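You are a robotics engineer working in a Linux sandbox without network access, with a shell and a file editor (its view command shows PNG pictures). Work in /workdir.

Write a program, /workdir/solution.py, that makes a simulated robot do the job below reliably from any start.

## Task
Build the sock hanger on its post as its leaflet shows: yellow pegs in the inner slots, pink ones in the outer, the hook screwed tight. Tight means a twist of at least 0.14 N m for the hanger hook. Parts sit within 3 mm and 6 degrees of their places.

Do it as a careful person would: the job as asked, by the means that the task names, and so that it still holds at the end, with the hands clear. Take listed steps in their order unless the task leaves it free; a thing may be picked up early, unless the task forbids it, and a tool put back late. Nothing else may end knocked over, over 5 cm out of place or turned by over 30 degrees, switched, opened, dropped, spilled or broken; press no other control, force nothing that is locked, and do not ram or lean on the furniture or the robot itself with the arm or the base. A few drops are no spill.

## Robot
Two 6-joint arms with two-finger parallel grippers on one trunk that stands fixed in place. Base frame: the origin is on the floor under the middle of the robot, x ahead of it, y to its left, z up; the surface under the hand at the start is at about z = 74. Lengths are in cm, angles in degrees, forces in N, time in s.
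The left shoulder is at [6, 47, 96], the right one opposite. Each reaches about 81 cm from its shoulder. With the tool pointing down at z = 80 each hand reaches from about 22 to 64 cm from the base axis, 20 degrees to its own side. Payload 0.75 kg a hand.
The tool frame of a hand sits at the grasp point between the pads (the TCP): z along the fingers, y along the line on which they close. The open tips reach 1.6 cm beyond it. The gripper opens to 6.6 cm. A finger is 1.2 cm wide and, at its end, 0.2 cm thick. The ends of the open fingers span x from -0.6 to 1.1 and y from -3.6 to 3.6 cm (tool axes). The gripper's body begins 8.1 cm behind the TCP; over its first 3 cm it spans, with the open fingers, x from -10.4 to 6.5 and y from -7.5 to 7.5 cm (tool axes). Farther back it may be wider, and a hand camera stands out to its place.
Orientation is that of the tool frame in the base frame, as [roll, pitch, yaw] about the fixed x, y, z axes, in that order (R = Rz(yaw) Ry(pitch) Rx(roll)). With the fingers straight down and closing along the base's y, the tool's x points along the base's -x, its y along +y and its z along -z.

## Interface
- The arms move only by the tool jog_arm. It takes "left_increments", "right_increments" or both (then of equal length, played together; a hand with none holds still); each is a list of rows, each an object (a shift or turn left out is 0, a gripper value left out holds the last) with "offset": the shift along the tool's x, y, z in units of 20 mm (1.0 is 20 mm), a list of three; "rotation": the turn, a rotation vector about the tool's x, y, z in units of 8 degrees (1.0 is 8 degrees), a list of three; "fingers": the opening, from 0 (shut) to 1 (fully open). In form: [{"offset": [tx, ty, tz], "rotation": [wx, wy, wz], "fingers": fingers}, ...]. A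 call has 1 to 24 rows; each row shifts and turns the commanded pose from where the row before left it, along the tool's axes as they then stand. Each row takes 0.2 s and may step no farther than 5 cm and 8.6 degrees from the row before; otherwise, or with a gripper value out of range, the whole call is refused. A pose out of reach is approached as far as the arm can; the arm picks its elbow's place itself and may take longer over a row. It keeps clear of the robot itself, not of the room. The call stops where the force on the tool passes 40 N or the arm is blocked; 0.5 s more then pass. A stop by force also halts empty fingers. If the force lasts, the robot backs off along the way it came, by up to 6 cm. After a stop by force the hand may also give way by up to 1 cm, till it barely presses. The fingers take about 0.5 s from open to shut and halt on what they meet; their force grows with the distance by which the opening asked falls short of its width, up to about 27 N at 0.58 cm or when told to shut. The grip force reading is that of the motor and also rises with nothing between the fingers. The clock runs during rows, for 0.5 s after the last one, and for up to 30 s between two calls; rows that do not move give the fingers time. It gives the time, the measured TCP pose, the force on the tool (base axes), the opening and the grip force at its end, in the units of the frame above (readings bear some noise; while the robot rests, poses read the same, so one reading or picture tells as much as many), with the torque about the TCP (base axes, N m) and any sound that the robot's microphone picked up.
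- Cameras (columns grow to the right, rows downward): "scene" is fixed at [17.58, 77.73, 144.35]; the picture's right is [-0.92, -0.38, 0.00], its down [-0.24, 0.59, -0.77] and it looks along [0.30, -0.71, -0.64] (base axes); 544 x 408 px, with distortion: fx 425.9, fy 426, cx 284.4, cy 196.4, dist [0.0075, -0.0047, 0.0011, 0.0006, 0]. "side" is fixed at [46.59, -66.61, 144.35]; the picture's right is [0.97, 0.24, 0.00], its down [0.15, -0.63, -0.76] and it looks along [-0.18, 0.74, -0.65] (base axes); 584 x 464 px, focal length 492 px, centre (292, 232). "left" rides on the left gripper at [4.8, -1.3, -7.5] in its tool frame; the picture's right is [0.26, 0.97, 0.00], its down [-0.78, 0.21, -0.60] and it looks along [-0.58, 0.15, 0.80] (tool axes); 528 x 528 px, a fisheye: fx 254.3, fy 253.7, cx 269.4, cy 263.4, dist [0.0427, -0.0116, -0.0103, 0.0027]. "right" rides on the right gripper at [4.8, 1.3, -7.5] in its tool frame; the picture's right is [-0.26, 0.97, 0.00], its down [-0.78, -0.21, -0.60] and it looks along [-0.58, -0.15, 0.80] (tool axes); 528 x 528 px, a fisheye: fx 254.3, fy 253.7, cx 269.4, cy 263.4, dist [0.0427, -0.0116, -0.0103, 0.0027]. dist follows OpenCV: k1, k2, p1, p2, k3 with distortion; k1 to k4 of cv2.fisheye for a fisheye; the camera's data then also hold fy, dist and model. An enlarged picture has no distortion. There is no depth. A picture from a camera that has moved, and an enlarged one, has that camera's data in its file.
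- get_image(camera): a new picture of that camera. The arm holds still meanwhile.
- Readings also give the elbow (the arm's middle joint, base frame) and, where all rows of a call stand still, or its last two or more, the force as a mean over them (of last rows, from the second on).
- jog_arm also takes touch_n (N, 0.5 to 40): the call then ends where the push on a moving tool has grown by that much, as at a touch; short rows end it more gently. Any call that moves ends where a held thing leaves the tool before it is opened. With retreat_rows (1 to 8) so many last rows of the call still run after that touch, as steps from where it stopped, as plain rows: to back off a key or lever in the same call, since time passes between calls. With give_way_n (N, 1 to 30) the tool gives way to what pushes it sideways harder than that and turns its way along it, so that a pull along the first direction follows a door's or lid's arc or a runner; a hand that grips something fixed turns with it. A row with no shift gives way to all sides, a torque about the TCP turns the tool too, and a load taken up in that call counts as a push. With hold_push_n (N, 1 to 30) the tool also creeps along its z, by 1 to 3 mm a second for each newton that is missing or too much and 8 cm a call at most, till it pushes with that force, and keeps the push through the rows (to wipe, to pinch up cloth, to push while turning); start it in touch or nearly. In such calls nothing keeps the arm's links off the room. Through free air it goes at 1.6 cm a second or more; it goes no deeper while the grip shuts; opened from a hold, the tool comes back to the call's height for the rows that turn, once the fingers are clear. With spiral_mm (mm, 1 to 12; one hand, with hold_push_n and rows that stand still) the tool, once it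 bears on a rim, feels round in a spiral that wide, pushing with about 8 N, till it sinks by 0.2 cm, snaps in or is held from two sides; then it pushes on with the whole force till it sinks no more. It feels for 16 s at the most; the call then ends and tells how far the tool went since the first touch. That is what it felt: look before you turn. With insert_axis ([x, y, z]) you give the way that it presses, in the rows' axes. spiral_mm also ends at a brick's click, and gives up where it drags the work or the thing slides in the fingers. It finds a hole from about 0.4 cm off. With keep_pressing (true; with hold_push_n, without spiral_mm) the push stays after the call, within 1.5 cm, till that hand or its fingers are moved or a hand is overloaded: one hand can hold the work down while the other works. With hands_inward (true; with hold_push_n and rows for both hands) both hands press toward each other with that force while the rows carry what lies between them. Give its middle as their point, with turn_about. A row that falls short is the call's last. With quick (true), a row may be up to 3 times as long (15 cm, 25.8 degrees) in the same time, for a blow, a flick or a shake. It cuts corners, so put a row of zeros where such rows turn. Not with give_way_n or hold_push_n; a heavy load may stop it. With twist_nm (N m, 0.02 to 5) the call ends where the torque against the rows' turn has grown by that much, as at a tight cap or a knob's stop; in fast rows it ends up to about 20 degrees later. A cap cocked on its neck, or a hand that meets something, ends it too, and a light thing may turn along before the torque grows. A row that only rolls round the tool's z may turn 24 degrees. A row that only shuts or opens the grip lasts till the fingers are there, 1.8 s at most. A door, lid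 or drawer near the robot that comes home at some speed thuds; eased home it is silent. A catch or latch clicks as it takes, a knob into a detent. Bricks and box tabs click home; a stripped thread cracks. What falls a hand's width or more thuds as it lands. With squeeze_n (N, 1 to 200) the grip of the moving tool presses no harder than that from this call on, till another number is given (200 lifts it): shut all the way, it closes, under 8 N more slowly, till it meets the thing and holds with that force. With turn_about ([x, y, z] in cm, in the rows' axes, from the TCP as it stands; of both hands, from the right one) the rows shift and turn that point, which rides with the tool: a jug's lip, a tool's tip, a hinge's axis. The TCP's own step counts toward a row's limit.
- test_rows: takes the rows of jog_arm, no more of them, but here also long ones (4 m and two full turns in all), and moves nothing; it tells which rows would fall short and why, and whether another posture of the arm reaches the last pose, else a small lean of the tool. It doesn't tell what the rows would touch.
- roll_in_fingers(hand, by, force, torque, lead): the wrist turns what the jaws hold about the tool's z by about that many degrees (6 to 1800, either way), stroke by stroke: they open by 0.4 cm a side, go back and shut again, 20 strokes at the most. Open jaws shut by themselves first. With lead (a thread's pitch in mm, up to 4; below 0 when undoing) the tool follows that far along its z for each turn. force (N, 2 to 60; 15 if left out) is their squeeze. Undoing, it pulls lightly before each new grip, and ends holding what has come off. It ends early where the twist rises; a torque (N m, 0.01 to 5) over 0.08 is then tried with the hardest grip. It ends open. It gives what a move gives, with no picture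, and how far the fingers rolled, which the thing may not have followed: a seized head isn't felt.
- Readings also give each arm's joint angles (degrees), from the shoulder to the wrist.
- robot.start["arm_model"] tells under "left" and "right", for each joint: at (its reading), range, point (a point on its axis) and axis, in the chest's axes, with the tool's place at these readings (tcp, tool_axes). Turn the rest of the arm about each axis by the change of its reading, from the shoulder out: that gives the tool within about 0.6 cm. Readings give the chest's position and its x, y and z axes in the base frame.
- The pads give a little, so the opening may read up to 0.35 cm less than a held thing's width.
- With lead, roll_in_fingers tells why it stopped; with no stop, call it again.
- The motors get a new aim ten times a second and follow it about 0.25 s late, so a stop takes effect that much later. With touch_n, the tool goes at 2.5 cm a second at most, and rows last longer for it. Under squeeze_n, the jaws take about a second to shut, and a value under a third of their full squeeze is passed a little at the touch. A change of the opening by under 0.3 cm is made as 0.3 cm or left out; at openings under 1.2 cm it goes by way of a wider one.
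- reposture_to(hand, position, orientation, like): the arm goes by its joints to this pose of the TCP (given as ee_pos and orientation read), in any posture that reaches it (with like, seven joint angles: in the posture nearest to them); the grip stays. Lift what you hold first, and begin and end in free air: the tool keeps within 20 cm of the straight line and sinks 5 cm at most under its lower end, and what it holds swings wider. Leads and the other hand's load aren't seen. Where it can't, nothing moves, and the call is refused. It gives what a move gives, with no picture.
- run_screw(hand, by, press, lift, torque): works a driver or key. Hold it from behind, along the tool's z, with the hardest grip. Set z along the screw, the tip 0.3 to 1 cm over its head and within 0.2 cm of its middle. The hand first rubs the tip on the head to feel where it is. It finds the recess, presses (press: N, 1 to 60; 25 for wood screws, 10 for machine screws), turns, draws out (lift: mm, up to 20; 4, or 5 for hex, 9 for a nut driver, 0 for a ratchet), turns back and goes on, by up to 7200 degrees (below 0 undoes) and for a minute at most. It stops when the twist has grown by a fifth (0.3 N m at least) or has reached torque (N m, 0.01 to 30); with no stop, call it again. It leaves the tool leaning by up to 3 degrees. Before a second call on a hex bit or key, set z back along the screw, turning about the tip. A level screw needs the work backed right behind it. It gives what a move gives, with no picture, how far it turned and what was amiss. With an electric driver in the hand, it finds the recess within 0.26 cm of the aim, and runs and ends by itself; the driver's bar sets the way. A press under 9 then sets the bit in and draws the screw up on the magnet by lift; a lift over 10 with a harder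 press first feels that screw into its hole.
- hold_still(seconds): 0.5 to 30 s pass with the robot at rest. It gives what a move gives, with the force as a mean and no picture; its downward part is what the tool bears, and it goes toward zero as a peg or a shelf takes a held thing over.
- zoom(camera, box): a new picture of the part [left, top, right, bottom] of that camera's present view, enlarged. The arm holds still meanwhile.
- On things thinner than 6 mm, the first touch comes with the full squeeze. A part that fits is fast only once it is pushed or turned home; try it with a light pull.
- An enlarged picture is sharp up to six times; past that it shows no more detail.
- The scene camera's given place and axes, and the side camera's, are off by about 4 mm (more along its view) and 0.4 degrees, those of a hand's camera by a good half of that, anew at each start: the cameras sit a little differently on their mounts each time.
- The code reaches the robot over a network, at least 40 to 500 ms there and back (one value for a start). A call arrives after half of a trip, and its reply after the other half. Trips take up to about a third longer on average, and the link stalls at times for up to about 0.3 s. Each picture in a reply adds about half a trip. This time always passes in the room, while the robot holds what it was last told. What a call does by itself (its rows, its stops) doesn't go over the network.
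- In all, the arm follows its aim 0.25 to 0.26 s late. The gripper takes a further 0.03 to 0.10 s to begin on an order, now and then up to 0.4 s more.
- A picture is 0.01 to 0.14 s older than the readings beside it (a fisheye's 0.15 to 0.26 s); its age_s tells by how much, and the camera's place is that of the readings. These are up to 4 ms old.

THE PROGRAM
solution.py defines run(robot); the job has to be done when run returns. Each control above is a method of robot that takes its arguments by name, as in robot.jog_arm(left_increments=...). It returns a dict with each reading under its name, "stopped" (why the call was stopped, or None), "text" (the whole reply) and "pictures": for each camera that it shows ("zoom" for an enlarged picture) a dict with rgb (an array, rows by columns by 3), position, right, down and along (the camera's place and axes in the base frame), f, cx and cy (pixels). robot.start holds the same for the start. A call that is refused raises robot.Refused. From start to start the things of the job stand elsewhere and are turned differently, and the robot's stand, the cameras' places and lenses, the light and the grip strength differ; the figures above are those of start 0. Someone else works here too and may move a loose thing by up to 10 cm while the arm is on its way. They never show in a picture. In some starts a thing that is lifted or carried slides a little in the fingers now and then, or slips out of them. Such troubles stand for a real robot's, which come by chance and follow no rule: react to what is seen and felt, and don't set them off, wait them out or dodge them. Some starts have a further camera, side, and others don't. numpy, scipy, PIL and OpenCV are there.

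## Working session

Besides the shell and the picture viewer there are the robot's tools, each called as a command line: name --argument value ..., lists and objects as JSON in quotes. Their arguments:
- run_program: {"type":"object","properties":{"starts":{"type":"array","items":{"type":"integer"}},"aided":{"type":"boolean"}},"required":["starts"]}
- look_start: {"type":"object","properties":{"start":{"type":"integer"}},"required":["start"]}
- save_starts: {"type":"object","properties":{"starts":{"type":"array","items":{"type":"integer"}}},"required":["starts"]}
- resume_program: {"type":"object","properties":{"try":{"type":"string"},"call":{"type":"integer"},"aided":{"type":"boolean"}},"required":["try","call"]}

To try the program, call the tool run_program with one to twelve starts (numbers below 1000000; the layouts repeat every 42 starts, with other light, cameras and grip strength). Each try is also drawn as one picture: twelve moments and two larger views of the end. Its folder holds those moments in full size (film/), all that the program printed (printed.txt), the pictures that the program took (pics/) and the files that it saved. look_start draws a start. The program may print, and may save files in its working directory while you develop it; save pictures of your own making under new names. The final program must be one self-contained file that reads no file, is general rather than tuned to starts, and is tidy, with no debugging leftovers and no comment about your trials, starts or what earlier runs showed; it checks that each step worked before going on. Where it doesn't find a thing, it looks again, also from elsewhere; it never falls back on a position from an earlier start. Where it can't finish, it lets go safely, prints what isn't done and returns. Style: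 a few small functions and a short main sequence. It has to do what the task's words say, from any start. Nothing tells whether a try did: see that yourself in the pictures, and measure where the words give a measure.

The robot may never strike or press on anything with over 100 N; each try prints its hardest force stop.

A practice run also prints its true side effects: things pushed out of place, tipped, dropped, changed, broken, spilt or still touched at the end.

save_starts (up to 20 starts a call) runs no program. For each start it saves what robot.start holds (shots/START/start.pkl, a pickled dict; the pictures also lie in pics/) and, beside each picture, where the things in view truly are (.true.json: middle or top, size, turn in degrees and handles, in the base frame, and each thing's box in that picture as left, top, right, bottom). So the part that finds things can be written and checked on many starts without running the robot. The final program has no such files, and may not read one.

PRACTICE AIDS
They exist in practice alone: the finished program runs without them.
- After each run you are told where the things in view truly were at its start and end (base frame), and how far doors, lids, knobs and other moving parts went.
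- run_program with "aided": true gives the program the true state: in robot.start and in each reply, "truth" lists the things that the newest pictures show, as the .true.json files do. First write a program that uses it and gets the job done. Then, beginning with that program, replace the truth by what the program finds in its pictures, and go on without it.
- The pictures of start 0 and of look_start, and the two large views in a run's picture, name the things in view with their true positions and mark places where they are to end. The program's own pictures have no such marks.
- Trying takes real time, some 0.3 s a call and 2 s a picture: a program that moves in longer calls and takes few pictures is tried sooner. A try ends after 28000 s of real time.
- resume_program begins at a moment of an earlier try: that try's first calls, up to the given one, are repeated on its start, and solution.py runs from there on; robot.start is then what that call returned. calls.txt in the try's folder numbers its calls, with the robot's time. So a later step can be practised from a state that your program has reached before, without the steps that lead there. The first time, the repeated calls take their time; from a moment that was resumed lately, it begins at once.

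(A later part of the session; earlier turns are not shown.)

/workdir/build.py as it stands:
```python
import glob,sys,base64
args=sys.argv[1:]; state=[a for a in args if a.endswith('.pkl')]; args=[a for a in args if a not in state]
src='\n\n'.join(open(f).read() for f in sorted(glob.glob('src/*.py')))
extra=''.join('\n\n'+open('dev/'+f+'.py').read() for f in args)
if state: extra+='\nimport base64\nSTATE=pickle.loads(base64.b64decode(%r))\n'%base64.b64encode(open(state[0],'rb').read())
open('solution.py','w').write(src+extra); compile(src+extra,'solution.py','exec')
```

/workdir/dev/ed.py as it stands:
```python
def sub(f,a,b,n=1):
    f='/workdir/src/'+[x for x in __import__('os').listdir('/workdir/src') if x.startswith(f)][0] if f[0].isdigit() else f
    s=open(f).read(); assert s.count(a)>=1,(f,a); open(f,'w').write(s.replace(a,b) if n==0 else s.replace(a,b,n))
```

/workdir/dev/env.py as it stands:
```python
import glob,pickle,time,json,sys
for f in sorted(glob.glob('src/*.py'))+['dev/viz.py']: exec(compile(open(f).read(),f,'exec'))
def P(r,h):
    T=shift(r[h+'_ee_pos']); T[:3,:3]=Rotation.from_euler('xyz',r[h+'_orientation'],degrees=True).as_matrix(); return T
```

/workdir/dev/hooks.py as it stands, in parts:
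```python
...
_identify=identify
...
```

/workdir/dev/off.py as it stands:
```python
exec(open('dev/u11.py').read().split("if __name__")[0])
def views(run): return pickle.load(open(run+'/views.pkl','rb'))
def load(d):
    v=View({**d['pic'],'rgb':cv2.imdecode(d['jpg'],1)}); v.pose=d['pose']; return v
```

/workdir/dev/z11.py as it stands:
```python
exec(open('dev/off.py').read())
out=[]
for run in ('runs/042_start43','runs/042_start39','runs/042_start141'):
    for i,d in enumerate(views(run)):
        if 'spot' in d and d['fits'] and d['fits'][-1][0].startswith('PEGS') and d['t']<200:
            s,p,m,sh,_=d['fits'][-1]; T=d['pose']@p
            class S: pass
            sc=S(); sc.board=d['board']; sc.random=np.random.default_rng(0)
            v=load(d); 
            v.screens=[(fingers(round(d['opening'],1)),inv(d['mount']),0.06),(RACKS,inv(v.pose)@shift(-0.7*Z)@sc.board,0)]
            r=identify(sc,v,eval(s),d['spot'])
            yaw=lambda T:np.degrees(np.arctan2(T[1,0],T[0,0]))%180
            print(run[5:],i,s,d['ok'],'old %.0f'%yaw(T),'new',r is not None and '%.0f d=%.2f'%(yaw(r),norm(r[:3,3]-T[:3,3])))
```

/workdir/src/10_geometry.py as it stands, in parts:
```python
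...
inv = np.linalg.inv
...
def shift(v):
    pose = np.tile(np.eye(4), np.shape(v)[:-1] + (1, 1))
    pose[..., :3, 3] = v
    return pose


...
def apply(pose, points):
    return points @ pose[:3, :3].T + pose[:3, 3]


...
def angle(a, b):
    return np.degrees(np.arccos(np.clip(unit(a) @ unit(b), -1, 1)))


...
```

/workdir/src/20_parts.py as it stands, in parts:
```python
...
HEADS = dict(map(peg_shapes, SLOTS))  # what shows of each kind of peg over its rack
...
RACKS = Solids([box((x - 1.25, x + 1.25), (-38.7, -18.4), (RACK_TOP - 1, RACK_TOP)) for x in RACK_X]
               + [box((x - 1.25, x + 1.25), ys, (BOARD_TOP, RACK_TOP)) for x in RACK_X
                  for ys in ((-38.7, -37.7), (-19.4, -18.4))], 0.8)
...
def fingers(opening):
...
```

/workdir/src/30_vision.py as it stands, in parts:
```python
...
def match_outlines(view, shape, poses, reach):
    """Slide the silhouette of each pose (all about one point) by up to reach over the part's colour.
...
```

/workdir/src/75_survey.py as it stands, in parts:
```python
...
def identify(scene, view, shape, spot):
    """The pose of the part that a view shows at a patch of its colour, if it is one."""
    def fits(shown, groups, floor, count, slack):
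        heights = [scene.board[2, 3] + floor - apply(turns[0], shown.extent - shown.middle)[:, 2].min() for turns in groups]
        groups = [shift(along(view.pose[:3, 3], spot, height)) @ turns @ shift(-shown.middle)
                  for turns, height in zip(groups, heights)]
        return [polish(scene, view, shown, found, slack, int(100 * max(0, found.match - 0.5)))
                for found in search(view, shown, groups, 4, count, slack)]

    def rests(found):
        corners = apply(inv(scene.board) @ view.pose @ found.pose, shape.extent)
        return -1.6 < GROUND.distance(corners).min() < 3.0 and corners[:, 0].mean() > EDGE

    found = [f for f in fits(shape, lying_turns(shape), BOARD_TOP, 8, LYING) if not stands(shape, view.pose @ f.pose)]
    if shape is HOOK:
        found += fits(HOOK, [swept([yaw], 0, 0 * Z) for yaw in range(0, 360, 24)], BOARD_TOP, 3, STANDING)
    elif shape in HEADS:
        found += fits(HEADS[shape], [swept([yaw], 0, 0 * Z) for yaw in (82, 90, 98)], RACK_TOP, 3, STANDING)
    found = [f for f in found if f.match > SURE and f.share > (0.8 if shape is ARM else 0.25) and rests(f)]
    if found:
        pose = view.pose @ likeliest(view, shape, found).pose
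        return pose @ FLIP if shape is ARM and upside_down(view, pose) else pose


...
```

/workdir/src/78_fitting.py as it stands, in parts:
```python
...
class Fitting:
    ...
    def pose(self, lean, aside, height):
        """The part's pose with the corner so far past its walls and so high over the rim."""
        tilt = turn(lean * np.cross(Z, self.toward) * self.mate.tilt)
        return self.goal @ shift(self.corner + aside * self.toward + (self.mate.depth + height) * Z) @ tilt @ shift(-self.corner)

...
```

```bash
cd /workdir; sed -i 's/r=identify(/r=_identify(/' dev/z11.py; python dev/z11.py
```

```text
042_start43 20 PEGS['yellow'] True old 88 new 91 d=0.46
042_start43 21 PEGS['yellow'] True old 91 new 91 d=0.05
042_start43 22 PEGS['yellow'] True old 90 new 90 d=0.08
042_start43 23 PEGS['yellow'] True old 179 new 90 d=0.67
042_start43 24 PEGS['pink'] True old 90 new 90 d=0.03
042_start43 25 PEGS['pink'] True old 90 new 90 d=0.28
042_start43 26 PEGS['pink'] True old 90 new 90 d=0.35
042_start43 27 PEGS['pink'] True old 94 new 93 d=0.27
042_start39 21 PEGS['yellow'] True old 92 new 92 d=0.02
042_start39 22 PEGS['yellow'] True old 91 new 91 d=0.25
042_start39 23 PEGS['yellow'] False old 91 new False
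042_start39 24 PEGS['pink'] True old 92 new 92 d=0.02
042_start39 25 PEGS['pink'] True old 91 new 91 d=0.02
042_start39 26 PEGS['pink'] True old 91 new 91 d=0.07
042_start39 27 PEGS['pink'] True old 91 new 91 d=0.11
042_start39 44 PEGS['yellow'] True old 89 new 89 d=0.01
042_start39 45 PEGS['yellow'] False old 90 new False
042_start39 48 PEGS['yellow'] True old 94 new 41 d=6.04
042_start141 21 PEGS['yellow'] True old 90 new 91 d=0.12
042_start141 22 PEGS['yellow'] True old 91 new 90 d=0.01
042_start141 23 PEGS['yellow'] True old 90 new 90 d=0.04
042_start141 24 PEGS['yellow'] True old 90 new 90 d=0.13
042_start141 25 PEGS['pink'] True old 90 new 91 d=0.12
042_start141 26 PEGS['pink'] True old 91 new 91 d=0.01
042_start141 27 PEGS['pink'] True old 91 new 91 d=0.33
042_start141 28 PEGS['pink'] True old 90 new 91 d=0.51
```

```bash
cd /workdir; grep -n "IDENT" runs/042_start39/log.txt | cut -c1-200 | tail -12; cat dev/z8.py; python dev/z8.py 042_start39:23 042_start39:44 042_start39:45 042_start39:48
```

```text
55:  94.3 IDENT 23 PEGS['yellow'] m 0.86 s 0.21 [ 52.37 -14.76  79.97] tilt 1 NONE true (array([-0.33,  0.24,  0.97]), 0) cpu 0.9
57:  94.3 IDENT 24 PEGS['pink'] m 0.81 s 0.97 [ 52.91 -19.38  78.76] tilt 0 OK true (array([ 0.21,  0.62, -0.24]), 0) cpu 1.5
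59:  94.3 IDENT 25 PEGS['pink'] m 0.84 s 1.00 [ 53.23 -29.52  78.41] tilt 1 OK true (array([ 0.53,  0.48, -0.59]), 0) cpu 1.2
61:  94.3 IDENT 26 PEGS['pink'] m 0.86 s 0.64 [ 44.92 -13.87  77.67] tilt 3 OK true (array([ 0.22,  1.13, -1.33]), 0) cpu 1.4
63:  94.3 IDENT 27 PEGS['pink'] m 0.83 s 0.62 [ 44.99 -24.58  77.89] tilt 1 OK true (array([ 0.29,  0.42, -1.11]), 0) cpu 1.5
69: 116.2 IDENT 29 ARM m 0.80 s 0.65 [32.18 27.5  76.15] tilt 179 NONE true (array([-0.32,  0.3 , -0.25]), 180) cpu 2.5
74: 122.3 IDENT 31 ARM m 0.41 s 0.78 [27.46  4.53 79.44] tilt 18 NONE true (array([ -5.14, -10.17,   4.44]), 5) cpu 0.9
79: 127.5 IDENT 33 ARM m 0.80 s 0.99 [32.25 27.52 76.17] tilt 179 OK true (array([-0.25,  0.32, -0.23]), 180) cpu 5.1
112: 177.2 IDENT 44 PEGS['yellow'] m 0.83 s 1.00 [ 52.93 -14.43  78.84] tilt 1 OK true (array([ 0.23,  0.57, -0.16]), 0) cpu 1.9
114: 177.2 IDENT 45 PEGS['yellow'] m 0.82 s 0.24 [ 44.97 -29.61  78.81] tilt 1 NONE true (array([ 0.27,  0.39, -0.19]), 0) cpu 1.4
122: 188.1 IDENT 48 PEGS['yellow'] m 0.75 s 1.00 [ 44.55 -28.89  79.62] tilt 1 OK true (array([-0.15,  1.11,  0.62]), 0) cpu 0.8
159: 232.4 IDENT 53 HOOK m 0.84 s 0.95 [ 34.55 -16.28  79.76] tilt 2 OK true (array([ 0.05,  0.32, -0.24]), 0) cpu 4.4
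exec(open('dev/env.py').read())
def load(d):
    v=View({**d['pic'],'rgb':cv2.imdecode(d['jpg'],1)}); v.pose=d['pose']; return v
ims=[]
for a in sys.argv[1:]:
    r,i=a.split(':'); d=pickle.load(open('runs/%s/views.pkl'%r,'rb'))[int(i)]; im=draw(load(d),[(eval(s),p) for s,p,*_ in d['fits']]); label(im,a); ims.append(im)
sheet(ims,min(4,len(ims)),size=400)
```

View /workdir/a.png

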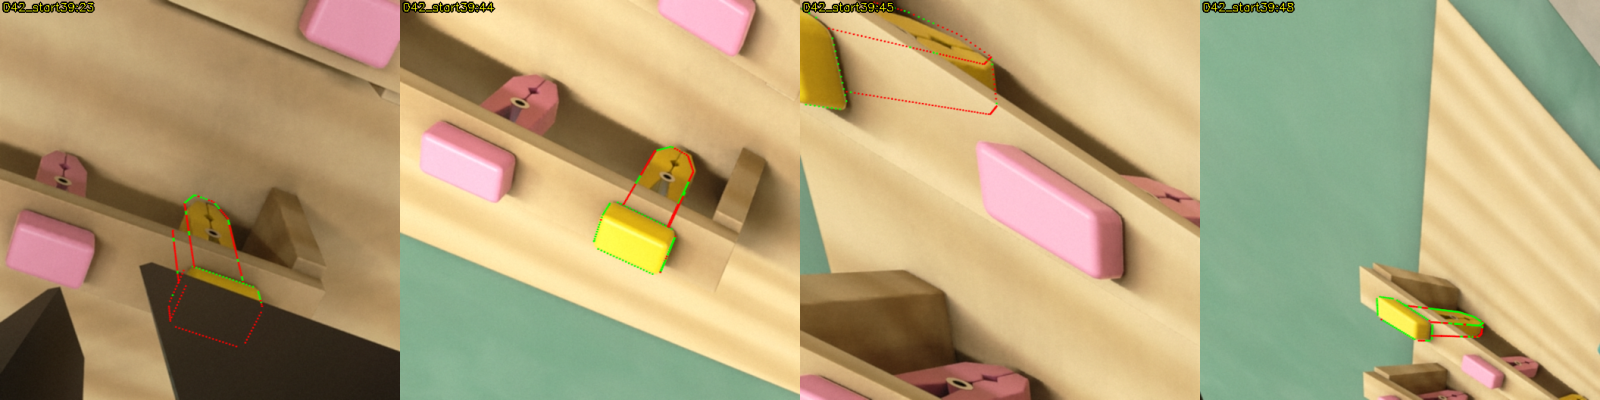

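```bash
cd /workdir; cat > dev/z12.py <<'E'
exec(open('dev/off.py').read())
d=views('runs/042_start39')[48]
s,p,m,sh,_=d['fits'][-1]; T=d['pose']@p
class S: pass
_l=likeliest
def likeliest(view,shape,fits):
    for f in fits: P=view.pose@f.pose; print('   cand m %.2f s %.2f'%(f.match,f.share),apply(P,shape.middle),'tilt %.0f'%angle(P[:3,2],Z),'sil %.2f'%match_outlines(view,shape,[f.pose],0)[0])
    return _l(view,shape,fits)
_s=search
def search(view,shape,*a):
    r=_s(view,shape,*a); print('  search',shape in HEADS.values(),[('%.2f'%f.match,apply(view.pose@f.pose,0*Z).round(1)) for f in r]); return r
for seed in range(2):
    sc=S(); sc.board=d['board']; sc.random=np.random.default_rng(seed)
    v=load(d); v.screens=[(fingers(round(d['opening'],1)),inv(d['mount']),0.06),(RACKS,inv(v.pose)@shift(-0.7*Z)@sc.board,0)]
    r=_identify(sc,v,eval(s),d['spot']); print(seed,r is not None and r[:3,3],T[:3,3],d['spot'],v.pose[:3,3])
E
python dev/z12.py
```

```text
  search False [('0.52', array([ 45.3, -30.1,  76.3])), ('0.52', array([ 47.8, -32.8,  76.7])), ('0.54', array([ 47.8, -32.7,  77.1]))]
  search True [('0.54', array([ 43.9, -28. ,  82.9])), ('0.56', array([ 43.9, -28.1,  82.9])), ('0.56', array([ 43.9, -28.1,  82.8]))]
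   cand m 0.73 s 0.37 [ 45.86 -30.53  77.94] tilt 93 sil 1.71
   cand m 0.80 s 1.00 [ 44.65 -28.99  79.45] tilt 1 sil 1.28
   cand m 0.71 s 1.00 [ 44.43 -28.76  79.83] tilt 2 sil 1.35
   cand m 0.73 s 1.00 [ 44.37 -28.64  79.87] tilt 1 sil 1.11
0 [ 47.29 -32.33  77.83] [ 44.51 -28.86  81.92] [ 45.26 -30.21  76.04] [ 30.72 -10.96 104.85]
  search False [('0.52', array([ 45.3, -30.1,  76.3])), ('0.52', array([ 47.8, -32.8,  76.7])), ('0.54', array([ 47.8, -32.7,  77.1]))]
  search True [('0.54', array([ 43.9, -28. ,  82.9])), ('0.56', array([ 43.9, -28.1,  82.9])), ('0.56', array([ 43.9, -28.1,  82.8]))]
   cand m 0.71 s 0.37 [ 46.71 -31.57  76.34] tilt 90 sil 1.82
   cand m 0.70 s 1.00 [ 44.25 -28.42  80.06] tilt 1 sil 0.40
   cand m 0.69 s 1.00 [ 44.22 -28.37  80.12] tilt 2 sil 0.36
   cand m 0.76 s 1.00 [ 44.54 -28.7   79.72] tilt 2 sil 0.35
1 [ 48.19 -33.33  76.35] [ 44.51 -28.86  81.92] [ 45.26 -30.21  76.04] [ 30.72 -10.96 104.85]
```

```bash
cd /workdir; grep -H "IDENT.*\(PEGS\|HOOK\).*OK" runs/03[4-9]*/log.txt runs/04*/log.txt | awk '{for(i=1;i<=NF;i++) if($i=="tilt" && $(i+1)>25) print}' | grep PEGS | cut -c6-190; echo; grep -H "IDENT.*HOOK.*OK" runs/03[4-9]*/log.txt runs/04*/log.txt | grep -o " s [0-9.]*" | sort | head -8
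```

```text
034_start5/log.txt:1264.9 IDENT 203 PEGS['yellow'] m 0.84 s 0.83 [46.14 19.48 75.53] tilt 86 OK true (array([0.04, 0.58, 0.03]), 88) cpu 1.3
034_start5/log.txt:1314.5 IDENT 209 PEGS['yellow'] m 0.84 s 0.33 [50.65 16.84 76.13] tilt 88 OK true (array([-0.05,  0.64,  0.63]), 88) cpu 1.1
034_start5/log.txt:1341.8 IDENT 213 PEGS['yellow'] m 0.83 s 0.97 [50.87 16.73 75.17] tilt 85 OK true (array([ 0.17,  0.53, -0.33]), 88) cpu 1.3
034_start5/log.txt:1349.3 IDENT 215 PEGS['yellow'] m 0.82 s 0.97 [50.85 16.71 75.13] tilt 84 OK true (array([ 0.15,  0.51, -0.37]), 88) cpu 1.4
034_start5/log.txt:1357.0 IDENT 217 PEGS['yellow'] m 0.83 s 0.97 [50.87 16.71 75.1 ] tilt 84 OK true (array([ 0.17,  0.51, -0.4 ]), 88) cpu 1.5
035_start63/log.txt:1281.6 IDENT 292 PEGS['pink'] m 0.69 s 0.75 [ 36.99 -17.3   74.9 ] tilt 88 OK true (array([-0.31,  0.6 , -0.6 ]), 88) cpu 1.1
035_start63/log.txt:1422.1 IDENT 338 PEGS['pink'] m 0.80 s 1.00 [37.7   2.17 75.63] tilt 87 OK true (array([-0.3 ,  0.27,  0.13]), 88) cpu 0.8
035_start63/log.txt:1508.7 IDENT 364 PEGS['pink'] m 0.73 s 1.00 [ 45.47 -19.11  74.87] tilt 84 OK true (array([ 0.07,  0.19, -0.63]), 88) cpu 1.2
035_start63/log.txt:1526.3 IDENT 367 PEGS['pink'] m 0.66 s 1.00 [ 37.09 -17.54  75.76] tilt 79 OK true (array([-0.11,  0.36,  0.26]), 88) cpu 1.5
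035_start63/log.txt:1567.9 IDENT 377 PEGS['pink'] m 0.72 s 0.81 [ 37.24 -23.79  74.8 ] tilt 78 OK true (array([ 0.04,  0.81, -0.7 ]), 88) cpu 0.9
038_start14/log.txt:1345.1 IDENT 311 PEGS['pink'] m 0.82 s 1.00 [34.03 12.99 75.19] tilt 85 OK true (array([-0.17, -0.21, -0.51]), 82) cpu 0.9
038_start14/log.txt:1446.0 IDENT 339 PEGS['pink'] m 0.82 s 0.87 [32.02  5.65 75.4 ] tilt 87 OK true (array([ 0.02, -0.15, -0.4 ]), 84) cpu 0.9
039_start55/log.txt:1546.9 IDENT 334 PEGS['pink'] m 0.77 s 0.96 [42.79  8.91 75.44] tilt 84 OK true (array([ 0.79, -0.39, -0.36]), 86) cpu 0.9
039_start80/log.txt:1081.7 IDENT 229 PEGS['yellow'] m 0.83 s 0.83 [44.27 14.6  75.62] tilt 86 OK true (array([-0.43,  0.7 ,  0.12]), 88) cpu 1.1
041_start34/log.txt:1529.1 IDENT 345 PEGS['pink'] m 0.76 s 0.75 [ 29.61 -10.61  75.01] tilt 85 OK true (array([ 0.01, -0.01, -0.49]), 88) cpu 1.1
041_start34/log.txt:1617.0 IDENT 378 PEGS['pink'] m 0.74 s 0.92 [ 21.79 -16.89  75.23] tilt 75 OK true (array([-0.11, -0.09,  0.23]), 76) cpu 0.8
041_start34/log.txt:1715.8 IDENT 407 PEGS['pink'] m 0.75 s 0.89 [ 30.36 -10.71  75.17] tilt 87 OK true (array([-0.04, -0.01, -0.33]), 88) cpu 1.2
041_start34/log.txt:1715.8 IDENT 408 PEGS['pink'] m 0.76 s 0.83 [ 21.72 -16.86  75.16] tilt 77 OK true (array([-0.08, -0.06,  0.16]), 76) cpu 0.8
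041_start34/log.txt:1824.4 IDENT 437 PEGS['pink'] m 0.75 s 0.64 [ 30.35 -10.77  75.35] tilt 98 OK true (array([-0.05, -0.07, -0.15]), 88) cpu 0.8
041_start34/log.txt:1830.5 IDENT 439 PEGS['pink'] m 0.81 s 0.68 [ 30.34 -10.82  74.93] tilt 84 OK true (array([-0.06, -0.12, -0.57]), 88) cpu 1.3
041_start34/log.txt:1837.5 IDENT 441 PEGS['pink'] m 0.76 s 0.74 [ 30.33 -10.89  75.27] tilt 97 OK true (array([-0.07, -0.19, -0.23]), 88) cpu 1.2
041_start34/log.txt:1844.4 IDENT 443 PEGS['pink'] m 0.81 s 0.68 [ 30.32 -10.78  74.93] tilt 83 OK true (array([-0.08, -0.08, -0.57]), 88) cpu 1.2
041_start34/log.txt:1851.2 IDENT 445 PEGS['pink'] m 0.81 s 0.69 [ 30.35 -10.77  74.95] tilt 80 OK true (array([-0.05, -0.07, -0.55]), 88) cpu 1.2
041_start34/log.txt:1858.0 IDENT 447 PEGS['pink'] m 0.81 s 0.68 [ 30.31 -10.82  74.92] tilt 83 OK true (array([-0.09, -0.12, -0.58]), 88) cpu 1.3
041_start34/log.txt:1864.9 IDENT 449 PEGS['pink'] m 0.81 s 0.70 [ 30.33 -10.75  74.92] tilt 80 OK true (array([-0.07, -0.05, -0.58]), 88) cpu 1.2
042_start41/log.txt:1166.2 IDENT 243 PEGS['yellow'] m 0.84 s 1.00 [54.66 -3.37 75.29] tilt 88 OK true (array([ 0.16, -0.37, -0.21]), 88) cpu 1.5

 s 0.34
 s 0.37
 s 0.37
 s 0.38
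 s 0.43
 s 0.69
 s 0.71
 s 0.71
```

```bash
cd /workdir; cat > /tmp/e3.py <<'E'
exec(open('/workdir/dev/ed.py').read())
sub('75', "f.share > (0.8 if shape is ARM else 0.25) and rests(f)]", "f.share > {ARM: 0.8, HOOK: 0.25}.get(shape, 0.45) and rests(f)]")
E
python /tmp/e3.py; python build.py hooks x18
```

```text
(no output)
```

run_program --starts '[210,215,216,217,218,219,220,221,222,226,228,234]' --aided true

```text
start 210: the program ran to its end; ended at 2301 s after 1449 calls; force stops 0; side effects: none; picture: runs/043_start210/film.png
truly, at the start (base frame, cm): hanger arm middle [53.8, 14.0, 75.5], turned -101.0 degrees; hanger arm middle [42.1, 14.5, 75.5], turned 168.0 degrees; hanger arm middle [47.4, 27.7, 75.8], turned 146.0 degrees; hanger arm middle [29.2, 35.3, 76.8], turned -90.0 degrees; yellow peg middle [47.7, -15.0, 79.0], turned -90.0 degrees; yellow peg middle [47.7, -25.0, 79.0], turned -90.0 degrees; yellow peg middle [39.7, -30.0, 79.0], turned -90.0 degrees; yellow peg middle [39.7, -20.0, 79.0], turned -90.0 degrees; pink peg middle [47.7, -20.0, 79.0], turned -90.0 degrees; pink peg middle [47.7, -30.0, 79.0], turned -90.0 degrees; pink peg middle [39.7, -15.0, 79.0], turned -90.0 degrees; pink peg middle [39.7, -25.0, 79.0], turned -90.0 degrees; hanger hook middle [30.7, -19.0, 80.0], turned -90.0 degrees; hanger hub middle [40.2, 6.0, 83.4], turned -45.0 degrees; sock hanger board middle [40.7, 6.0, 77.8], turned -90.0 degrees; sock hanger leaflet middle [69.1, 11.8, 87.3], turned -93.0 degrees
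truly, at the end (base frame, cm): hanger arm middle [53.8, 14.0, 75.5], turned -101.0 degrees; hanger arm middle [42.1, 14.5, 75.5], turned 168.0 degrees; hanger arm middle [47.4, 27.7, 75.8], turned 146.0 degrees; hanger arm middle [29.2, 35.3, 76.8], turned -90.0 degrees; yellow peg middle [47.7, -15.0, 79.0], turned -90.0 degrees; yellow peg middle [47.7, -25.0, 79.0], turned -90.0 degrees; yellow peg middle [39.7, -30.0, 79.0], turned -90.0 degrees; yellow peg middle [39.7, -20.0, 79.0], turned -90.0 degrees; pink peg middle [47.7, -20.0, 79.0], turned -90.0 degrees; pink peg middle [47.7, -30.0, 79.0], turned -90.0 degrees; pink peg middle [39.7, -15.0, 79.0], turned -90.0 degrees; pink peg middle [39.7, -25.0, 79.0], turned -90.0 degrees; hanger hook middle [30.7, -19.0, 80.0], turned -90.0 degrees; hanger hub middle [40.2, 6.0, 83.4], turned -45.0 degrees
Stopped because the arm isn't where it was. Not done: arm, arm, arm, arm, hook, yellow peg, yellow peg, yellow peg, yellow peg, pink peg, pink peg, pink peg, pink peg
0000 cpu 659 real 2823

start 215: the program ran to its end; ended at 1462 s after 856 calls; force stops 0; side effects: none; picture: runs/043_start215/film.png
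truly, at the start (base frame, cm): hanger arm middle [59.1, 41.0, 75.1], turned 55.0 degrees; hanger arm middle [42.7, 9.7, 75.5], turned -116.0 degrees; hanger arm middle [41.2, 30.4, 76.8], turned -90.0 degrees; hanger arm middle [51.0, 26.3, 76.0], turned -73.0 degrees; yellow peg middle [52.7, -20.0, 79.0], turned -90.0 degrees; yellow peg middle [52.7, -30.0, 79.0], turned -90.0 degrees; yellow peg middle [44.7, -35.0, 79.0], turned -90.0 degrees; yellow peg middle [44.7, -25.0, 79.0], turned -90.0 degrees; pink peg middle [52.7, -25.0, 79.0], turned -90.0 degrees; pink peg middle [52.7, -35.0, 79.0], turned -90.0 degrees; pink peg middle [44.7, -20.0, 79.0], turned -90.0 degrees; pink peg middle [44.7, -30.0, 79.0], turned -90.0 degrees; hanger hook middle [32.7, -23.3, 77.5], turned 46.0 degrees; hanger hub middle [45.2, 1.0, 83.4], turned -45.0 degrees; sock hanger board middle [45.7, 1.0, 77.8], turned -90.0 degrees
truly, at the end (base frame, cm): hanger arm middle [39.3, -4.7, 84.0], turned -136.0 degrees; hanger arm middle [50.8, -5.0, 84.0], turned -47.0 degrees; hanger arm middle [39.6, 6.9, 84.0], turned 134.0 degrees; hanger arm middle [51.1, 6.6, 84.0], turned 43.0 degrees; yellow peg middle [39.9, 6.6, 83.2], turned -46.0 degrees; yellow peg middle [39.6, -4.4, 83.2], turned 44.0 degrees; yellow peg middle [50.4, -4.7, 83.2], turned -48.0 degrees; yellow peg middle [50.8, 6.3, 83.2], turned 44.0 degrees; pink peg middle [35.7, -8.1, 83.2], turned -138.0 degrees; pink peg middle [54.7, 10.0, 83.2], turned -136.0 degrees; pink peg middle [54.1, -8.7, 83.2], turned -47.0 degrees; pink peg middle [36.1, 10.4, 83.2], turned -46.0 degrees; hanger hook middle [45.2, 1.0, 90.6], turned -22.0 degrees
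4144 cpu 281 real 2332

start 216: the program ran to its end; ended at 1454 s after 926 calls; force stops 0; side effects: none; picture: runs/043_start216/film.png
truly, at the start (base frame, cm): hanger arm middle [57.0, 37.5, 75.8], turned 64.0 degrees; hanger arm middle [34.7, 40.6, 75.4], turned 178.0 degrees; hanger arm middle [53.6, 8.4, 75.5], turned -93.0 degrees; hanger arm middle [36.8, 30.2, 76.0], turned 5.0 degrees; yellow peg middle [52.7, -20.0, 79.0], turned -90.0 degrees; yellow peg middle [52.7, -30.0, 79.0], turned -90.0 degrees; yellow peg middle [44.7, -35.0, 79.0], turned -90.0 degrees; yellow peg middle [44.7, -25.0, 79.0], turned -90.0 degrees; pink peg middle [52.7, -25.0, 79.0], turned -90.0 degrees; pink peg middle [52.7, -35.0, 79.0], turned -90.0 degrees; pink peg middle [44.7, -20.0, 79.0], turned -90.0 degrees; pink peg middle [44.7, -30.0, 79.0], turned -90.0 degrees; hanger hook middle [31.7, -22.0, 77.5], turned 90.0 degrees; hanger hub middle [45.2, 1.0, 83.4], turned -45.0 degrees; sock hanger board middle [45.7, 1.0, 77.8], turned -90.0 degrees
truly, at the end (base frame, cm): hanger arm middle [39.3, 6.7, 84.0], turned 136.0 degrees; hanger arm middle [39.3, -4.7, 84.0], turned -135.0 degrees; hanger arm middle [50.9, -4.8, 84.0], turned -45.0 degrees; hanger arm middle [51.0, 6.7, 84.0], turned 44.0 degrees; yellow peg middle [39.6, -4.6, 83.2], turned 45.0 degrees; yellow peg middle [50.6, -4.5, 83.2], turned -45.0 degrees; yellow peg middle [39.6, 6.4, 83.2], turned -44.0 degrees; yellow peg middle [50.7, 6.4, 83.2], turned -136.0 degrees; pink peg middle [54.5, -8.4, 83.2], turned -45.0 degrees; pink peg middle [35.7, -8.4, 83.2], turned 45.0 degrees; pink peg middle [54.6, 10.2, 83.2], turned -136.0 degrees; pink peg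 middle [35.7, 10.1, 83.2], turned -43.0 degrees; hanger hook middle [45.1, 1.0, 90.6], turned -18.0 degrees
4144 cpu 292 real 2435

start 217: the program ran to its end; ended at 1448 s after 877 calls; force stops 0; side effects: none; picture: runs/043_start217/film.png
truly, at the start (base frame, cm): hanger arm middle [60.5, 24.3, 76.7], turned 94.0 degrees; hanger arm middle [52.8, 30.7, 76.8], turned -111.0 degrees; hanger arm middle [47.1, 16.3, 75.5], turned 134.0 degrees; hanger arm middle [39.6, 23.6, 76.4], turned -177.0 degrees; yellow peg middle [57.7, -20.0, 79.0], turned -90.0 degrees; yellow peg middle [57.7, -30.0, 79.0], turned -90.0 degrees; yellow peg middle [49.7, -35.0, 79.0], turned -90.0 degrees; yellow peg middle [49.7, -25.0, 79.0], turned -90.0 degrees; pink peg middle [57.7, -25.0, 79.0], turned -90.0 degrees; pink peg middle [57.7, -35.0, 79.0], turned -90.0 degrees; pink peg middle [49.7, -20.0, 79.0], turned -90.0 degrees; pink peg middle [49.7, -30.0, 79.0], turned -90.0 degrees; hanger hook middle [39.3, -23.3, 77.5], turned -2.0 degrees; hanger hub middle [50.2, 1.0, 83.4], turned -45.0 degrees; sock hanger board middle [50.7, 1.0, 77.8], turned -90.0 degrees
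truly, at the end (base frame, cm): hanger arm middle [44.5, -5.0, 84.0], turned -133.0 degrees; hanger arm middle [56.0, -4.7, 84.0], turned -44.0 degrees; hanger arm middle [44.2, 6.5, 84.0], turned 137.0 degrees; hanger arm middle [55.9, 6.8, 84.0], turned 45.0 degrees; yellow peg middle [44.7, -4.7, 83.2], turned -134.0 degrees; yellow peg middle [55.8, -4.5, 83.2], turned -44.0 degrees; yellow peg middle [55.6, 6.5, 83.2], turned 45.0 degrees; yellow peg middle [44.5, 6.3, 83.2], turned -44.0 degrees; pink peg middle [40.5, 9.9, 83.2], turned -44.0 degrees; pink peg middle [41.1, -8.7, 83.2], turned 46.0 degrees; pink peg middle [59.7, -8.3, 83.2], turned -45.0 degrees; pink peg middle [59.5, 10.3, 83.2], turned -134.0 degrees; hanger hook middle [50.2, 1.0, 90.6], turned -175.0 degrees
4144 cpu 268 real 2386

start 218: the program ran to its end; ended at 1786 s after 1055 calls; force stops 0; side effects: none; picture: runs/043_start218/film.png
truly, at the start (base frame, cm): hanger arm middle [54.6, 35.4, 75.3], turned -118.0 degrees; hanger arm middle [55.2, 25.3, 76.0], turned -173.0 degrees; hanger arm middle [49.2, 8.3, 75.5], turned -31.0 degrees; hanger arm middle [64.6, 9.7, 75.5], turned 40.0 degrees; yellow peg middle [62.7, -25.0, 79.0], turned -90.0 degrees; yellow peg middle [62.7, -35.0, 79.0], turned -90.0 degrees; yellow peg middle [54.7, -40.0, 79.0], turned -90.0 degrees; yellow peg middle [54.7, -30.0, 79.0], turned -90.0 degrees; pink peg middle [62.7, -30.0, 79.0], turned -90.0 degrees; pink peg middle [62.7, -40.0, 79.0], turned -90.0 degrees; pink peg middle [54.7, -25.0, 79.0], turned -90.0 degrees; pink peg middle [54.7, -35.0, 79.0], turned -90.0 degrees; hanger hook middle [39.6, -28.0, 77.5], turned -97.0 degrees; hanger hub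 middle [55.2, -4.0, 83.4], turned -45.0 degrees; sock hanger board middle [55.7, -4.0, 77.8], turned -90.0 degrees
truly, at the end (base frame, cm): hanger arm middle [49.2, -9.6, 84.0], turned -135.0 degrees; hanger arm middle [60.7, 1.9, 84.0], turned 46.0 degrees; hanger arm middle [60.8, -9.6, 84.0], turned -44.0 degrees; hanger arm middle [49.2, 1.8, 84.0], turned 136.0 degrees; yellow peg middle [60.4, 1.6, 83.2], turned -134.0 degrees; yellow peg middle [60.5, -9.4, 83.2], turned -44.0 degrees; yellow peg middle [49.4, -9.5, 83.2], turned -135.0 degrees; yellow peg middle [49.5, 1.6, 83.2], turned -44.0 degrees; pink peg middle [64.2, 5.5, 83.2], turned 44.0 degrees; pink peg middle [45.5, -13.2, 83.2], turned -135.0 degrees; pink peg middle [64.4, -13.2, 83.2], turned -44.0 degrees; pink peg middle [45.6, 5.4, 83.2], turned -45.0 degrees; hanger hook middle [55.0, -3.9, 90.6], turned -36.0 degrees
4144 cpu 300 real 2728

start 219: the program ran to its end; ended at 1860 s after 909 calls; force stops 0; side effects: none; picture: runs/043_start219/film.png
truly, at the start (base frame, cm): hanger arm middle [67.3, 46.1, 75.0], turned -174.0 degrees; hanger arm middle [34.8, 23.8, 75.1], turned -129.0 degrees; hanger arm middle [45.9, 41.0, 76.8], turned -105.0 degrees; hanger arm middle [53.7, 25.1, 75.5], turned 45.0 degrees; yellow peg middle [57.7, -10.0, 79.0], turned -90.0 degrees; yellow peg middle [57.7, -20.0, 79.0], turned -90.0 degrees; yellow peg middle [49.7, -25.0, 79.0], turned -90.0 degrees; yellow peg middle [49.7, -15.0, 79.0], turned -90.0 degrees; pink peg middle [57.7, -15.0, 79.0], turned -90.0 degrees; pink peg middle [57.7, -25.0, 79.0], turned -90.0 degrees; pink peg middle [49.7, -10.0, 79.0], turned -90.0 degrees; pink peg middle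 [49.7, -20.0, 79.0], turned -90.0 degrees; hanger hook middle [42.6, -14.1, 77.5], turned 164.0 degrees; hanger hub middle [50.2, 11.0, 83.4], turned -45.0 degrees; sock hanger board middle [50.7, 11.0, 77.8], turned -90.0 degrees; new impeller middle [58.9, -67.0, 75.2], turned -90.0 degrees
truly, at the end (base frame, cm): hanger arm middle [44.2, 5.4, 84.0], turned -137.0 degrees; hanger arm middle [56.1, 16.7, 84.0], turned 44.0 degrees; hanger arm middle [44.5, 16.9, 84.0], turned 134.0 degrees; hanger arm middle [55.8, 5.1, 84.0], turned -46.0 degrees; yellow peg middle [55.7, 16.4, 83.2], turned 45.0 degrees; yellow peg middle [55.5, 5.4, 83.2], turned -47.0 degrees; yellow peg middle [44.7, 16.6, 83.2], turned -46.0 degrees; yellow peg middle [44.4, 5.7, 83.2], turned -139.0 degrees; pink peg middle [59.7, 20.2, 83.2], turned 46.0 degrees; pink peg middle [40.5, 1.9, 83.2], turned -137.0 degrees; pink peg middle [59.3, 1.4, 83.2], turned -46.0 degrees; pink peg middle [40.9, 20.5, 83.2], turned -46.0 degrees; hanger hook middle [50.2, 11.1, 90.6], turned 20.0 degrees; hanger hub middle [50.2, 11.1, 83.4], turned -47.0 degrees
4144 cpu 263 real 2852

start 220: the program ran to its end; ended at 1434 s after 906 calls; force stops 0; side effects: none; picture: runs/043_start220/film.png
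truly, at the start (base frame, cm): hanger arm middle [69.9, 28.2, 76.0], turned -139.0 degrees; hanger arm middle [55.4, 27.0, 76.6], turned 106.0 degrees; hanger arm middle [43.1, 40.4, 76.0], turned -163.0 degrees; hanger arm middle [48.0, 12.1, 75.5], turned -134.0 degrees; yellow peg middle [62.7, -20.0, 79.0], turned -90.0 degrees; yellow peg middle [62.7, -30.0, 79.0], turned -90.0 degrees; yellow peg middle [54.7, -35.0, 79.0], turned -90.0 degrees; yellow peg middle [54.7, -25.0, 79.0], turned -90.0 degrees; pink peg middle [62.7, -25.0, 79.0], turned -90.0 degrees; pink peg middle [62.7, -35.0, 79.0], turned -90.0 degrees; pink peg middle [54.7, -20.0, 79.0], turned -90.0 degrees; pink peg middle [54.7, -30.0, 79.0], turned -90.0 degrees; hanger hook middle [42.3, -24.0, 77.5], turned -52.0 degrees; hanger hub middle [55.2, 1.0, 83.4], turned -45.0 degrees; sock hanger board middle [55.7, 1.0, 77.8], turned -90.0 degrees
truly, at the end (base frame, cm): hanger arm middle [48.9, -4.4, 84.0], turned -135.0 degrees; hanger arm middle [60.4, 7.2, 84.0], turned 45.0 degrees; hanger arm middle [60.5, -4.3, 84.0], turned -44.0 degrees; hanger arm middle [48.7, 7.0, 84.0], turned 137.0 degrees; yellow peg middle [60.3, -4.1, 83.2], turned -44.0 degrees; yellow peg middle [49.0, 6.7, 83.2], turned -43.0 degrees; yellow peg middle [60.1, 6.8, 83.2], turned -135.0 degrees; yellow peg middle [49.2, -4.2, 83.2], turned -135.0 degrees; pink peg middle [63.9, 10.7, 83.2], turned 42.0 degrees; pink peg middle [45.3, -8.0, 83.2], turned -135.0 degrees; pink peg middle [64.2, -7.8, 83.2], turned -44.0 degrees; pink peg middle [45.1, 10.4, 83.2], turned -44.0 degrees; hanger hook middle [54.7, 1.4, 90.6], turned 139.0 degrees
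4144 cpu 270 real 2391

start 221: the program ran to its end; ended at 1919 s after 1107 calls; force stops 0; side effects: none; picture: runs/043_start221/film.png
truly, at the start (base frame, cm): hanger arm middle [53.5, 23.0, 75.5], turned 179.0 degrees; hanger arm middle [61.3, 36.0, 76.4], turned 175.0 degrees; hanger arm middle [36.7, 24.5, 75.1], turned -168.0 degrees; hanger arm middle [41.5, 32.4, 76.8], turned -160.0 degrees; yellow peg middle [57.7, -15.0, 79.0], turned -90.0 degrees; yellow peg middle [57.7, -25.0, 79.0], turned -90.0 degrees; yellow peg middle [49.7, -30.0, 79.0], turned -90.0 degrees; yellow peg middle [49.7, -20.0, 79.0], turned -90.0 degrees; pink peg middle [57.7, -20.0, 79.0], turned -90.0 degrees; pink peg middle [57.7, -30.0, 79.0], turned -90.0 degrees; pink peg middle [49.7, -15.0, 79.0], turned -90.0 degrees; pink peg middle [49.7, -25.0, 79.0], turned -90.0 degrees; hanger hook middle [42.1, -22.6, 77.5], turned -15.0 degrees; hanger hub middle [50.2, 6.0, 83.4], turned -45.0 degrees; sock hanger board middle [50.7, 6.0, 77.8], turned -90.0 degrees
truly, at the end (base frame, cm): hanger arm middle [44.4, 12.0, 84.0], turned 135.0 degrees; hanger arm middle [56.0, 12.0, 84.0], turned 45.0 degrees; hanger arm middle [56.0, 0.6, 84.0], turned -44.0 degrees; hanger arm middle [44.5, 0.4, 84.0], turned -134.0 degrees; yellow peg middle [55.7, 11.7, 83.2], turned 45.0 degrees; yellow peg middle [55.7, 0.8, 83.2], turned -43.0 degrees; yellow peg middle [44.6, 11.7, 83.2], turned -45.0 degrees; yellow peg middle [44.8, 0.7, 83.2], turned -134.0 degrees; pink peg middle [59.5, 15.5, 83.2], turned 46.0 degrees; pink peg middle [41.0, -3.2, 83.2], turned 46.0 degrees; pink peg middle [59.6, -2.9, 83.2], turned -44.0 degrees; pink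 peg middle [40.8, 15.5, 83.2], turned -45.0 degrees; hanger hook middle [50.2, 6.2, 90.6], turned 163.0 degrees
4144 cpu 355 real 2902

start 222: the program ran to its end; ended at 1460 s after 896 calls; force stops 0; side effects: none; picture: runs/043_start222/film.png
truly, at the start (base frame, cm): hanger arm middle [67.0, 30.5, 75.1], turned -5.0 degrees; hanger arm middle [41.0, 21.3, 76.0], turned -83.0 degrees; hanger arm middle [56.6, 20.5, 76.0], turned -107.0 degrees; hanger arm middle [41.4, -3.8, 75.5], turned -109.0 degrees; yellow peg middle [57.7, -25.0, 79.0], turned -90.0 degrees; yellow peg middle [57.7, -35.0, 79.0], turned -90.0 degrees; yellow peg middle [49.7, -40.0, 79.0], turned -90.0 degrees; yellow peg middle [49.7, -30.0, 79.0], turned -90.0 degrees; pink peg middle [57.7, -30.0, 79.0], turned -90.0 degrees; pink peg middle [57.7, -40.0, 79.0], turned -90.0 degrees; pink peg middle [49.7, -25.0, 79.0], turned -90.0 degrees; pink peg middle [49.7, -35.0, 79.0], turned -90.0 degrees; hanger hook middle [44.8, -33.5, 77.5], turned -36.0 degrees; hanger hub middle [50.2, -4.0, 83.4], turned -45.0 degrees; sock hanger board middle [50.7, -4.0, 77.8], turned -90.0 degrees
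truly, at the end (base frame, cm): hanger arm middle [44.6, 2.1, 84.0], turned 133.0 degrees; hanger arm middle [44.2, -9.5, 84.0], turned -136.0 degrees; hanger arm middle [56.2, 1.6, 84.0], turned 42.0 degrees; hanger arm middle [55.7, -9.9, 84.0], turned -47.0 degrees; yellow peg middle [44.9, 1.7, 83.2], turned -47.0 degrees; yellow peg middle [55.5, -9.7, 83.2], turned -47.0 degrees; yellow peg middle [44.5, -9.3, 83.2], turned 44.0 degrees; yellow peg middle [55.9, 1.3, 83.2], turned 42.0 degrees; pink peg middle [40.6, -13.0, 83.2], turned -136.0 degrees; pink peg middle [59.9, 5.0, 83.2], turned -137.0 degrees; pink peg middle [41.1, 5.7, 83.2], turned -47.0 degrees; pink peg middle [59.1, -13.7, 83.2], turned -49.0 degrees; hanger hook middle [50.2, -3.9, 90.6], turned 140.0 degrees
4144 cpu 259 real 2338

start 226: the program ran to its end; ended at 1577 s after 994 calls; force stops 0; side effects: none; picture: runs/043_start226/film.png
truly, at the start (base frame, cm): hanger arm middle [49.5, 32.2, 76.8], turned -42.0 degrees; hanger arm middle [35.2, 29.2, 76.8], turned -87.0 degrees; hanger arm middle [34.3, 8.4, 75.5], turned -109.0 degrees; hanger arm middle [46.6, 14.0, 75.5], turned -122.0 degrees; yellow peg middle [52.7, -20.0, 79.0], turned -90.0 degrees; yellow peg middle [52.7, -30.0, 79.0], turned -90.0 degrees; yellow peg middle [44.7, -35.0, 79.0], turned -90.0 degrees; yellow peg middle [44.7, -25.0, 79.0], turned -90.0 degrees; pink peg middle [52.7, -25.0, 79.0], turned -90.0 degrees; pink peg middle [52.7, -35.0, 79.0], turned -90.0 degrees; pink peg middle [44.7, -20.0, 79.0], turned -90.0 degrees; pink peg middle [44.7, -30.0, 79.0], turned -90.0 degrees; hanger hook middle [31.8, -18.9, 76.0], turned 102.0 degrees; hanger hub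 middle [45.2, 1.0, 83.4], turned -45.0 degrees; sock hanger board middle [45.7, 1.0, 77.8], turned -90.0 degrees
truly, at the end (base frame, cm): hanger arm middle [39.4, -4.8, 84.0], turned -135.0 degrees; hanger arm middle [51.0, 6.8, 84.0], turned 45.0 degrees; hanger arm middle [39.3, 6.7, 84.0], turned 136.0 degrees; hanger arm middle [51.0, -4.8, 84.0], turned -44.0 degrees; yellow peg middle [50.7, 6.4, 83.2], turned 45.0 degrees; yellow peg middle [50.7, -4.5, 83.2], turned -45.0 degrees; yellow peg middle [39.7, -4.6, 83.2], turned 46.0 degrees; yellow peg middle [39.6, 6.4, 83.2], turned -44.0 degrees; pink peg middle [54.5, 10.3, 83.2], turned -133.0 degrees; pink peg middle [54.7, -8.3, 83.2], turned -44.0 degrees; pink peg middle [35.9, -8.4, 83.2], turned -136.0 degrees; pink peg middle [35.6, 10.2, 83.2], turned -44.0 degrees; hanger hook middle [45.2, 1.0, 90.6], turned -77.0 degrees
4144 cpu 341 real 2560

start 228: the program ran to its end; ended at 1792 s after 948 calls; force stops 0; side effects: none; picture: runs/043_start228/film.png
truly, at the start (base frame, cm): hanger arm middle [54.3, 21.8, 75.5], turned 31.0 degrees; hanger arm middle [50.7, 37.2, 76.0], turned 99.0 degrees; hanger arm middle [39.0, 25.0, 75.5], turned -85.0 degrees; hanger arm middle [35.2, 34.6, 76.4], turned -6.0 degrees; yellow peg middle [52.7, -15.0, 79.0], turned -90.0 degrees; yellow peg middle [52.7, -25.0, 79.0], turned -90.0 degrees; yellow peg middle [44.7, -30.0, 79.0], turned -90.0 degrees; yellow peg middle [44.7, -20.0, 79.0], turned -90.0 degrees; pink peg middle [52.7, -20.0, 79.0], turned -90.0 degrees; pink peg middle [52.7, -30.0, 79.0], turned -90.0 degrees; pink peg middle [44.7, -15.0, 79.0], turned -90.0 degrees; pink peg middle [44.7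, -25.0, 79.0], turned -90.0 degrees; hanger hook middle [30.6, -12.1, 76.0], turned 111.0 degrees; hanger hub middle [45.2, 6.0, 83.4], turned -45.0 degrees; sock hanger board middle [45.7, 6.0, 77.8], turned -90.0 degrees
truly, at the end (base frame, cm): hanger arm middle [51.0, 11.9, 84.0], turned 45.0 degrees; hanger arm middle [39.4, 11.8, 84.0], turned 136.0 degrees; hanger arm middle [51.0, 0.3, 84.0], turned -45.0 degrees; hanger arm middle [39.4, 0.3, 84.0], turned -135.0 degrees; yellow peg middle [39.6, 0.5, 83.2], turned 46.0 degrees; yellow peg middle [50.7, 0.6, 83.2], turned -45.0 degrees; yellow peg middle [39.7, 11.5, 83.2], turned -44.0 degrees; yellow peg middle [50.7, 11.6, 83.2], turned -135.0 degrees; pink peg middle [54.5, 15.4, 83.2], turned 45.0 degrees; pink peg middle [35.8, 15.3, 83.2], turned -44.0 degrees; pink peg middle [35.8, -3.3, 83.2], turned -135.0 degrees; pink peg middle [54.6, -3.3, 83.2], turned -47.0 degrees; hanger hook middle [45.2, 6.1, 90.6], turned -1.0 degrees; hanger hub middle [45.2, 6.1, 83.4], turned -45.0 degrees
4144 cpu 300 real 2750

start 234: the program ran to its end; ended at 1741 s after 1057 calls; force stops 0; side effects: none; picture: runs/043_start234/film.png
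truly, at the start (base frame, cm): hanger arm middle [66.6, 41.8, 75.5], turned 76.0 degrees; hanger arm middle [45.1, 21.1, 75.5], turned -2.0 degrees; hanger arm middle [37.1, 32.4, 75.5], turned 81.0 degrees; hanger arm middle [35.5, 16.8, 75.5], turned -88.0 degrees; yellow peg middle [52.7, -15.0, 79.0], turned -90.0 degrees; yellow peg middle [52.7, -25.0, 79.0], turned -90.0 degrees; yellow peg middle [44.7, -30.0, 79.0], turned -90.0 degrees; yellow peg middle [44.7, -20.0, 79.0], turned -90.0 degrees; pink peg middle [52.7, -20.0, 79.0], turned -90.0 degrees; pink peg middle [52.7, -30.0, 79.0], turned -90.0 degrees; pink peg middle [44.7, -15.0, 79.0], turned -90.0 degrees; pink peg middle [44.7, -25.0, 79.0], turned -90.0 degrees; hanger hook middle [30.3, -17.1, 77.5], turned -85.0 degrees; hanger hub middle [45.2, 6.0, 83.4], turned -45.0 degrees; sock hanger board middle [45.7, 6.0, 77.8], turned -90.0 degrees
truly, at the end (base frame, cm): hanger arm middle [39.4, -0.1, 84.0], turned -133.0 degrees; hanger arm middle [50.5, 11.9, 84.0], turned 47.0 degrees; hanger arm middle [38.9, 11.4, 84.0], turned 138.0 degrees; hanger arm middle [51.0, 0.4, 84.0], turned -42.0 degrees; yellow peg middle [39.7, 0.2, 83.2], turned -133.0 degrees; yellow peg middle [50.7, 0.6, 83.2], turned -42.0 degrees; yellow peg middle [50.3, 11.6, 83.2], turned 46.0 degrees; yellow peg middle [39.2, 11.1, 83.2], turned -42.0 degrees; pink peg middle [35.0, 14.8, 83.2], turned -41.0 degrees; pink peg middle [53.9, 15.6, 83.2], turned -133.0 degrees; pink peg middle [35.8, -3.8, 83.2], turned -132.0 degrees; pink peg middle [54.7, -3.0, 83.2], turned -43.0 degrees; hanger hook middle [44.9, 5.9, 90.6], turned 142.0 degrees; hanger hub middle [44.9, 5.9, 83.4], turned -43.0 degrees
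4144 cpu 300 real 2844
```

```bash
cd /workdir; cp -r src old/src_043; python dev/st.py 'runs/043*' | cut -c1-900
```

```text
043_start210 'ARM', 'ARM', 'ARM'[895 pick_up:arm isn't where it was][1071 choose:no arm can be brought to its place][2294 pick_up:arm isn't where it was] t=2294
043_start215  Hv A+ A>+ A+ A>>>+ H+ssssssT Y+ Y+ Y+ Y>+ P+ P+ P+ P>+ t=1455
043_start216 F Hv A+ A>+ A+ A>>>+ H+ssssssT Y+ Y+ Y+ Y>>>+ P+ P+ P+ P>+ t=1446
043_start217  Hv A+[331 pick_up:arm isn't where it was] A>+ A+ A>+ H+(0.4)ssssssT Y+ Y+ Y+ Y>+ P+ P+ P+ P>+ t=1438
043_start218  Hv A+ A[357 hand_over:left hand was stopped: stopped in ] A>>[461 insert:place for arm is too far for this ][469 insert:place for arm is too far for this ][479 insert:place for arm is too far for this ]>>+ A>+ A>>>+ H-+(0.4)ssssssssT Y+ Y+ Y+ Y>+ P+ P+ P+ P>+ t=1776
043_start219  Hv A+ A+ A+ A+ H+(0.4)ssssssT Y+ Y---[1134 insert:yellow peg doesn't go in]-+ Y+ Y>+ P+(-0.6) P+ P+ P>+ t=1849
043_start220  Hv A+ A>+ A>+ A>>+ H+(0.4)sssssssT Y+ Y+ Y+ Y>+ P+ P+ P+ P>+ t=1426
043_start221  Hv A+ A+(None)[405 insert:arm didn't stay in its place] A>+ AF[560 hand_over:arm lies otherwise than was though]>+(None)[645 insert:arm didn't stay in its place]F[703 pick_up:arm isn't where it was]F A>+ A>+ H--+(0.4)ssssssT Y+ Y++ Y+ Y>+ P+ P+ P+ P>+ t=1910
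043_start222  H>>v A+ A>+ A>+ A>>+[659 pick_up:hook isn't where it was] H+(0.5)ssssssT Y+ Y+ Y+ Y>+ P+ P+ P+ P>+ t=1450
043_start226  H>v A+ A+ A>+ A>>>>>+ H[694 insert:right hand was stopped: stopped in] H+(0.4)ssssssT Y+ Y+ Y+ Y>>>+ P+ P+ P+ P>+ t=1568
043_start228  H>v A+[399 pick_up:arm isn't where it was] A+F[480 pick_up:arm lies otherwise than was though] A>+ A>>+ H+(0.4)ssssssT Y+ Y+ Y--+ Y>+ P+ P+ P+ P>+ t=1781
043_start234  Hv A+ A+ A+ A>+ H---[631 insert:hook doesn't go in]+(0.4)ssssssT Y+ Y+ Y+ Y>---[1183 insert:yellow peg doesn't go in]---[1260 insert:yellow peg doesn't go in]>>+ P+ P+ P+ P>+ t=1731
```

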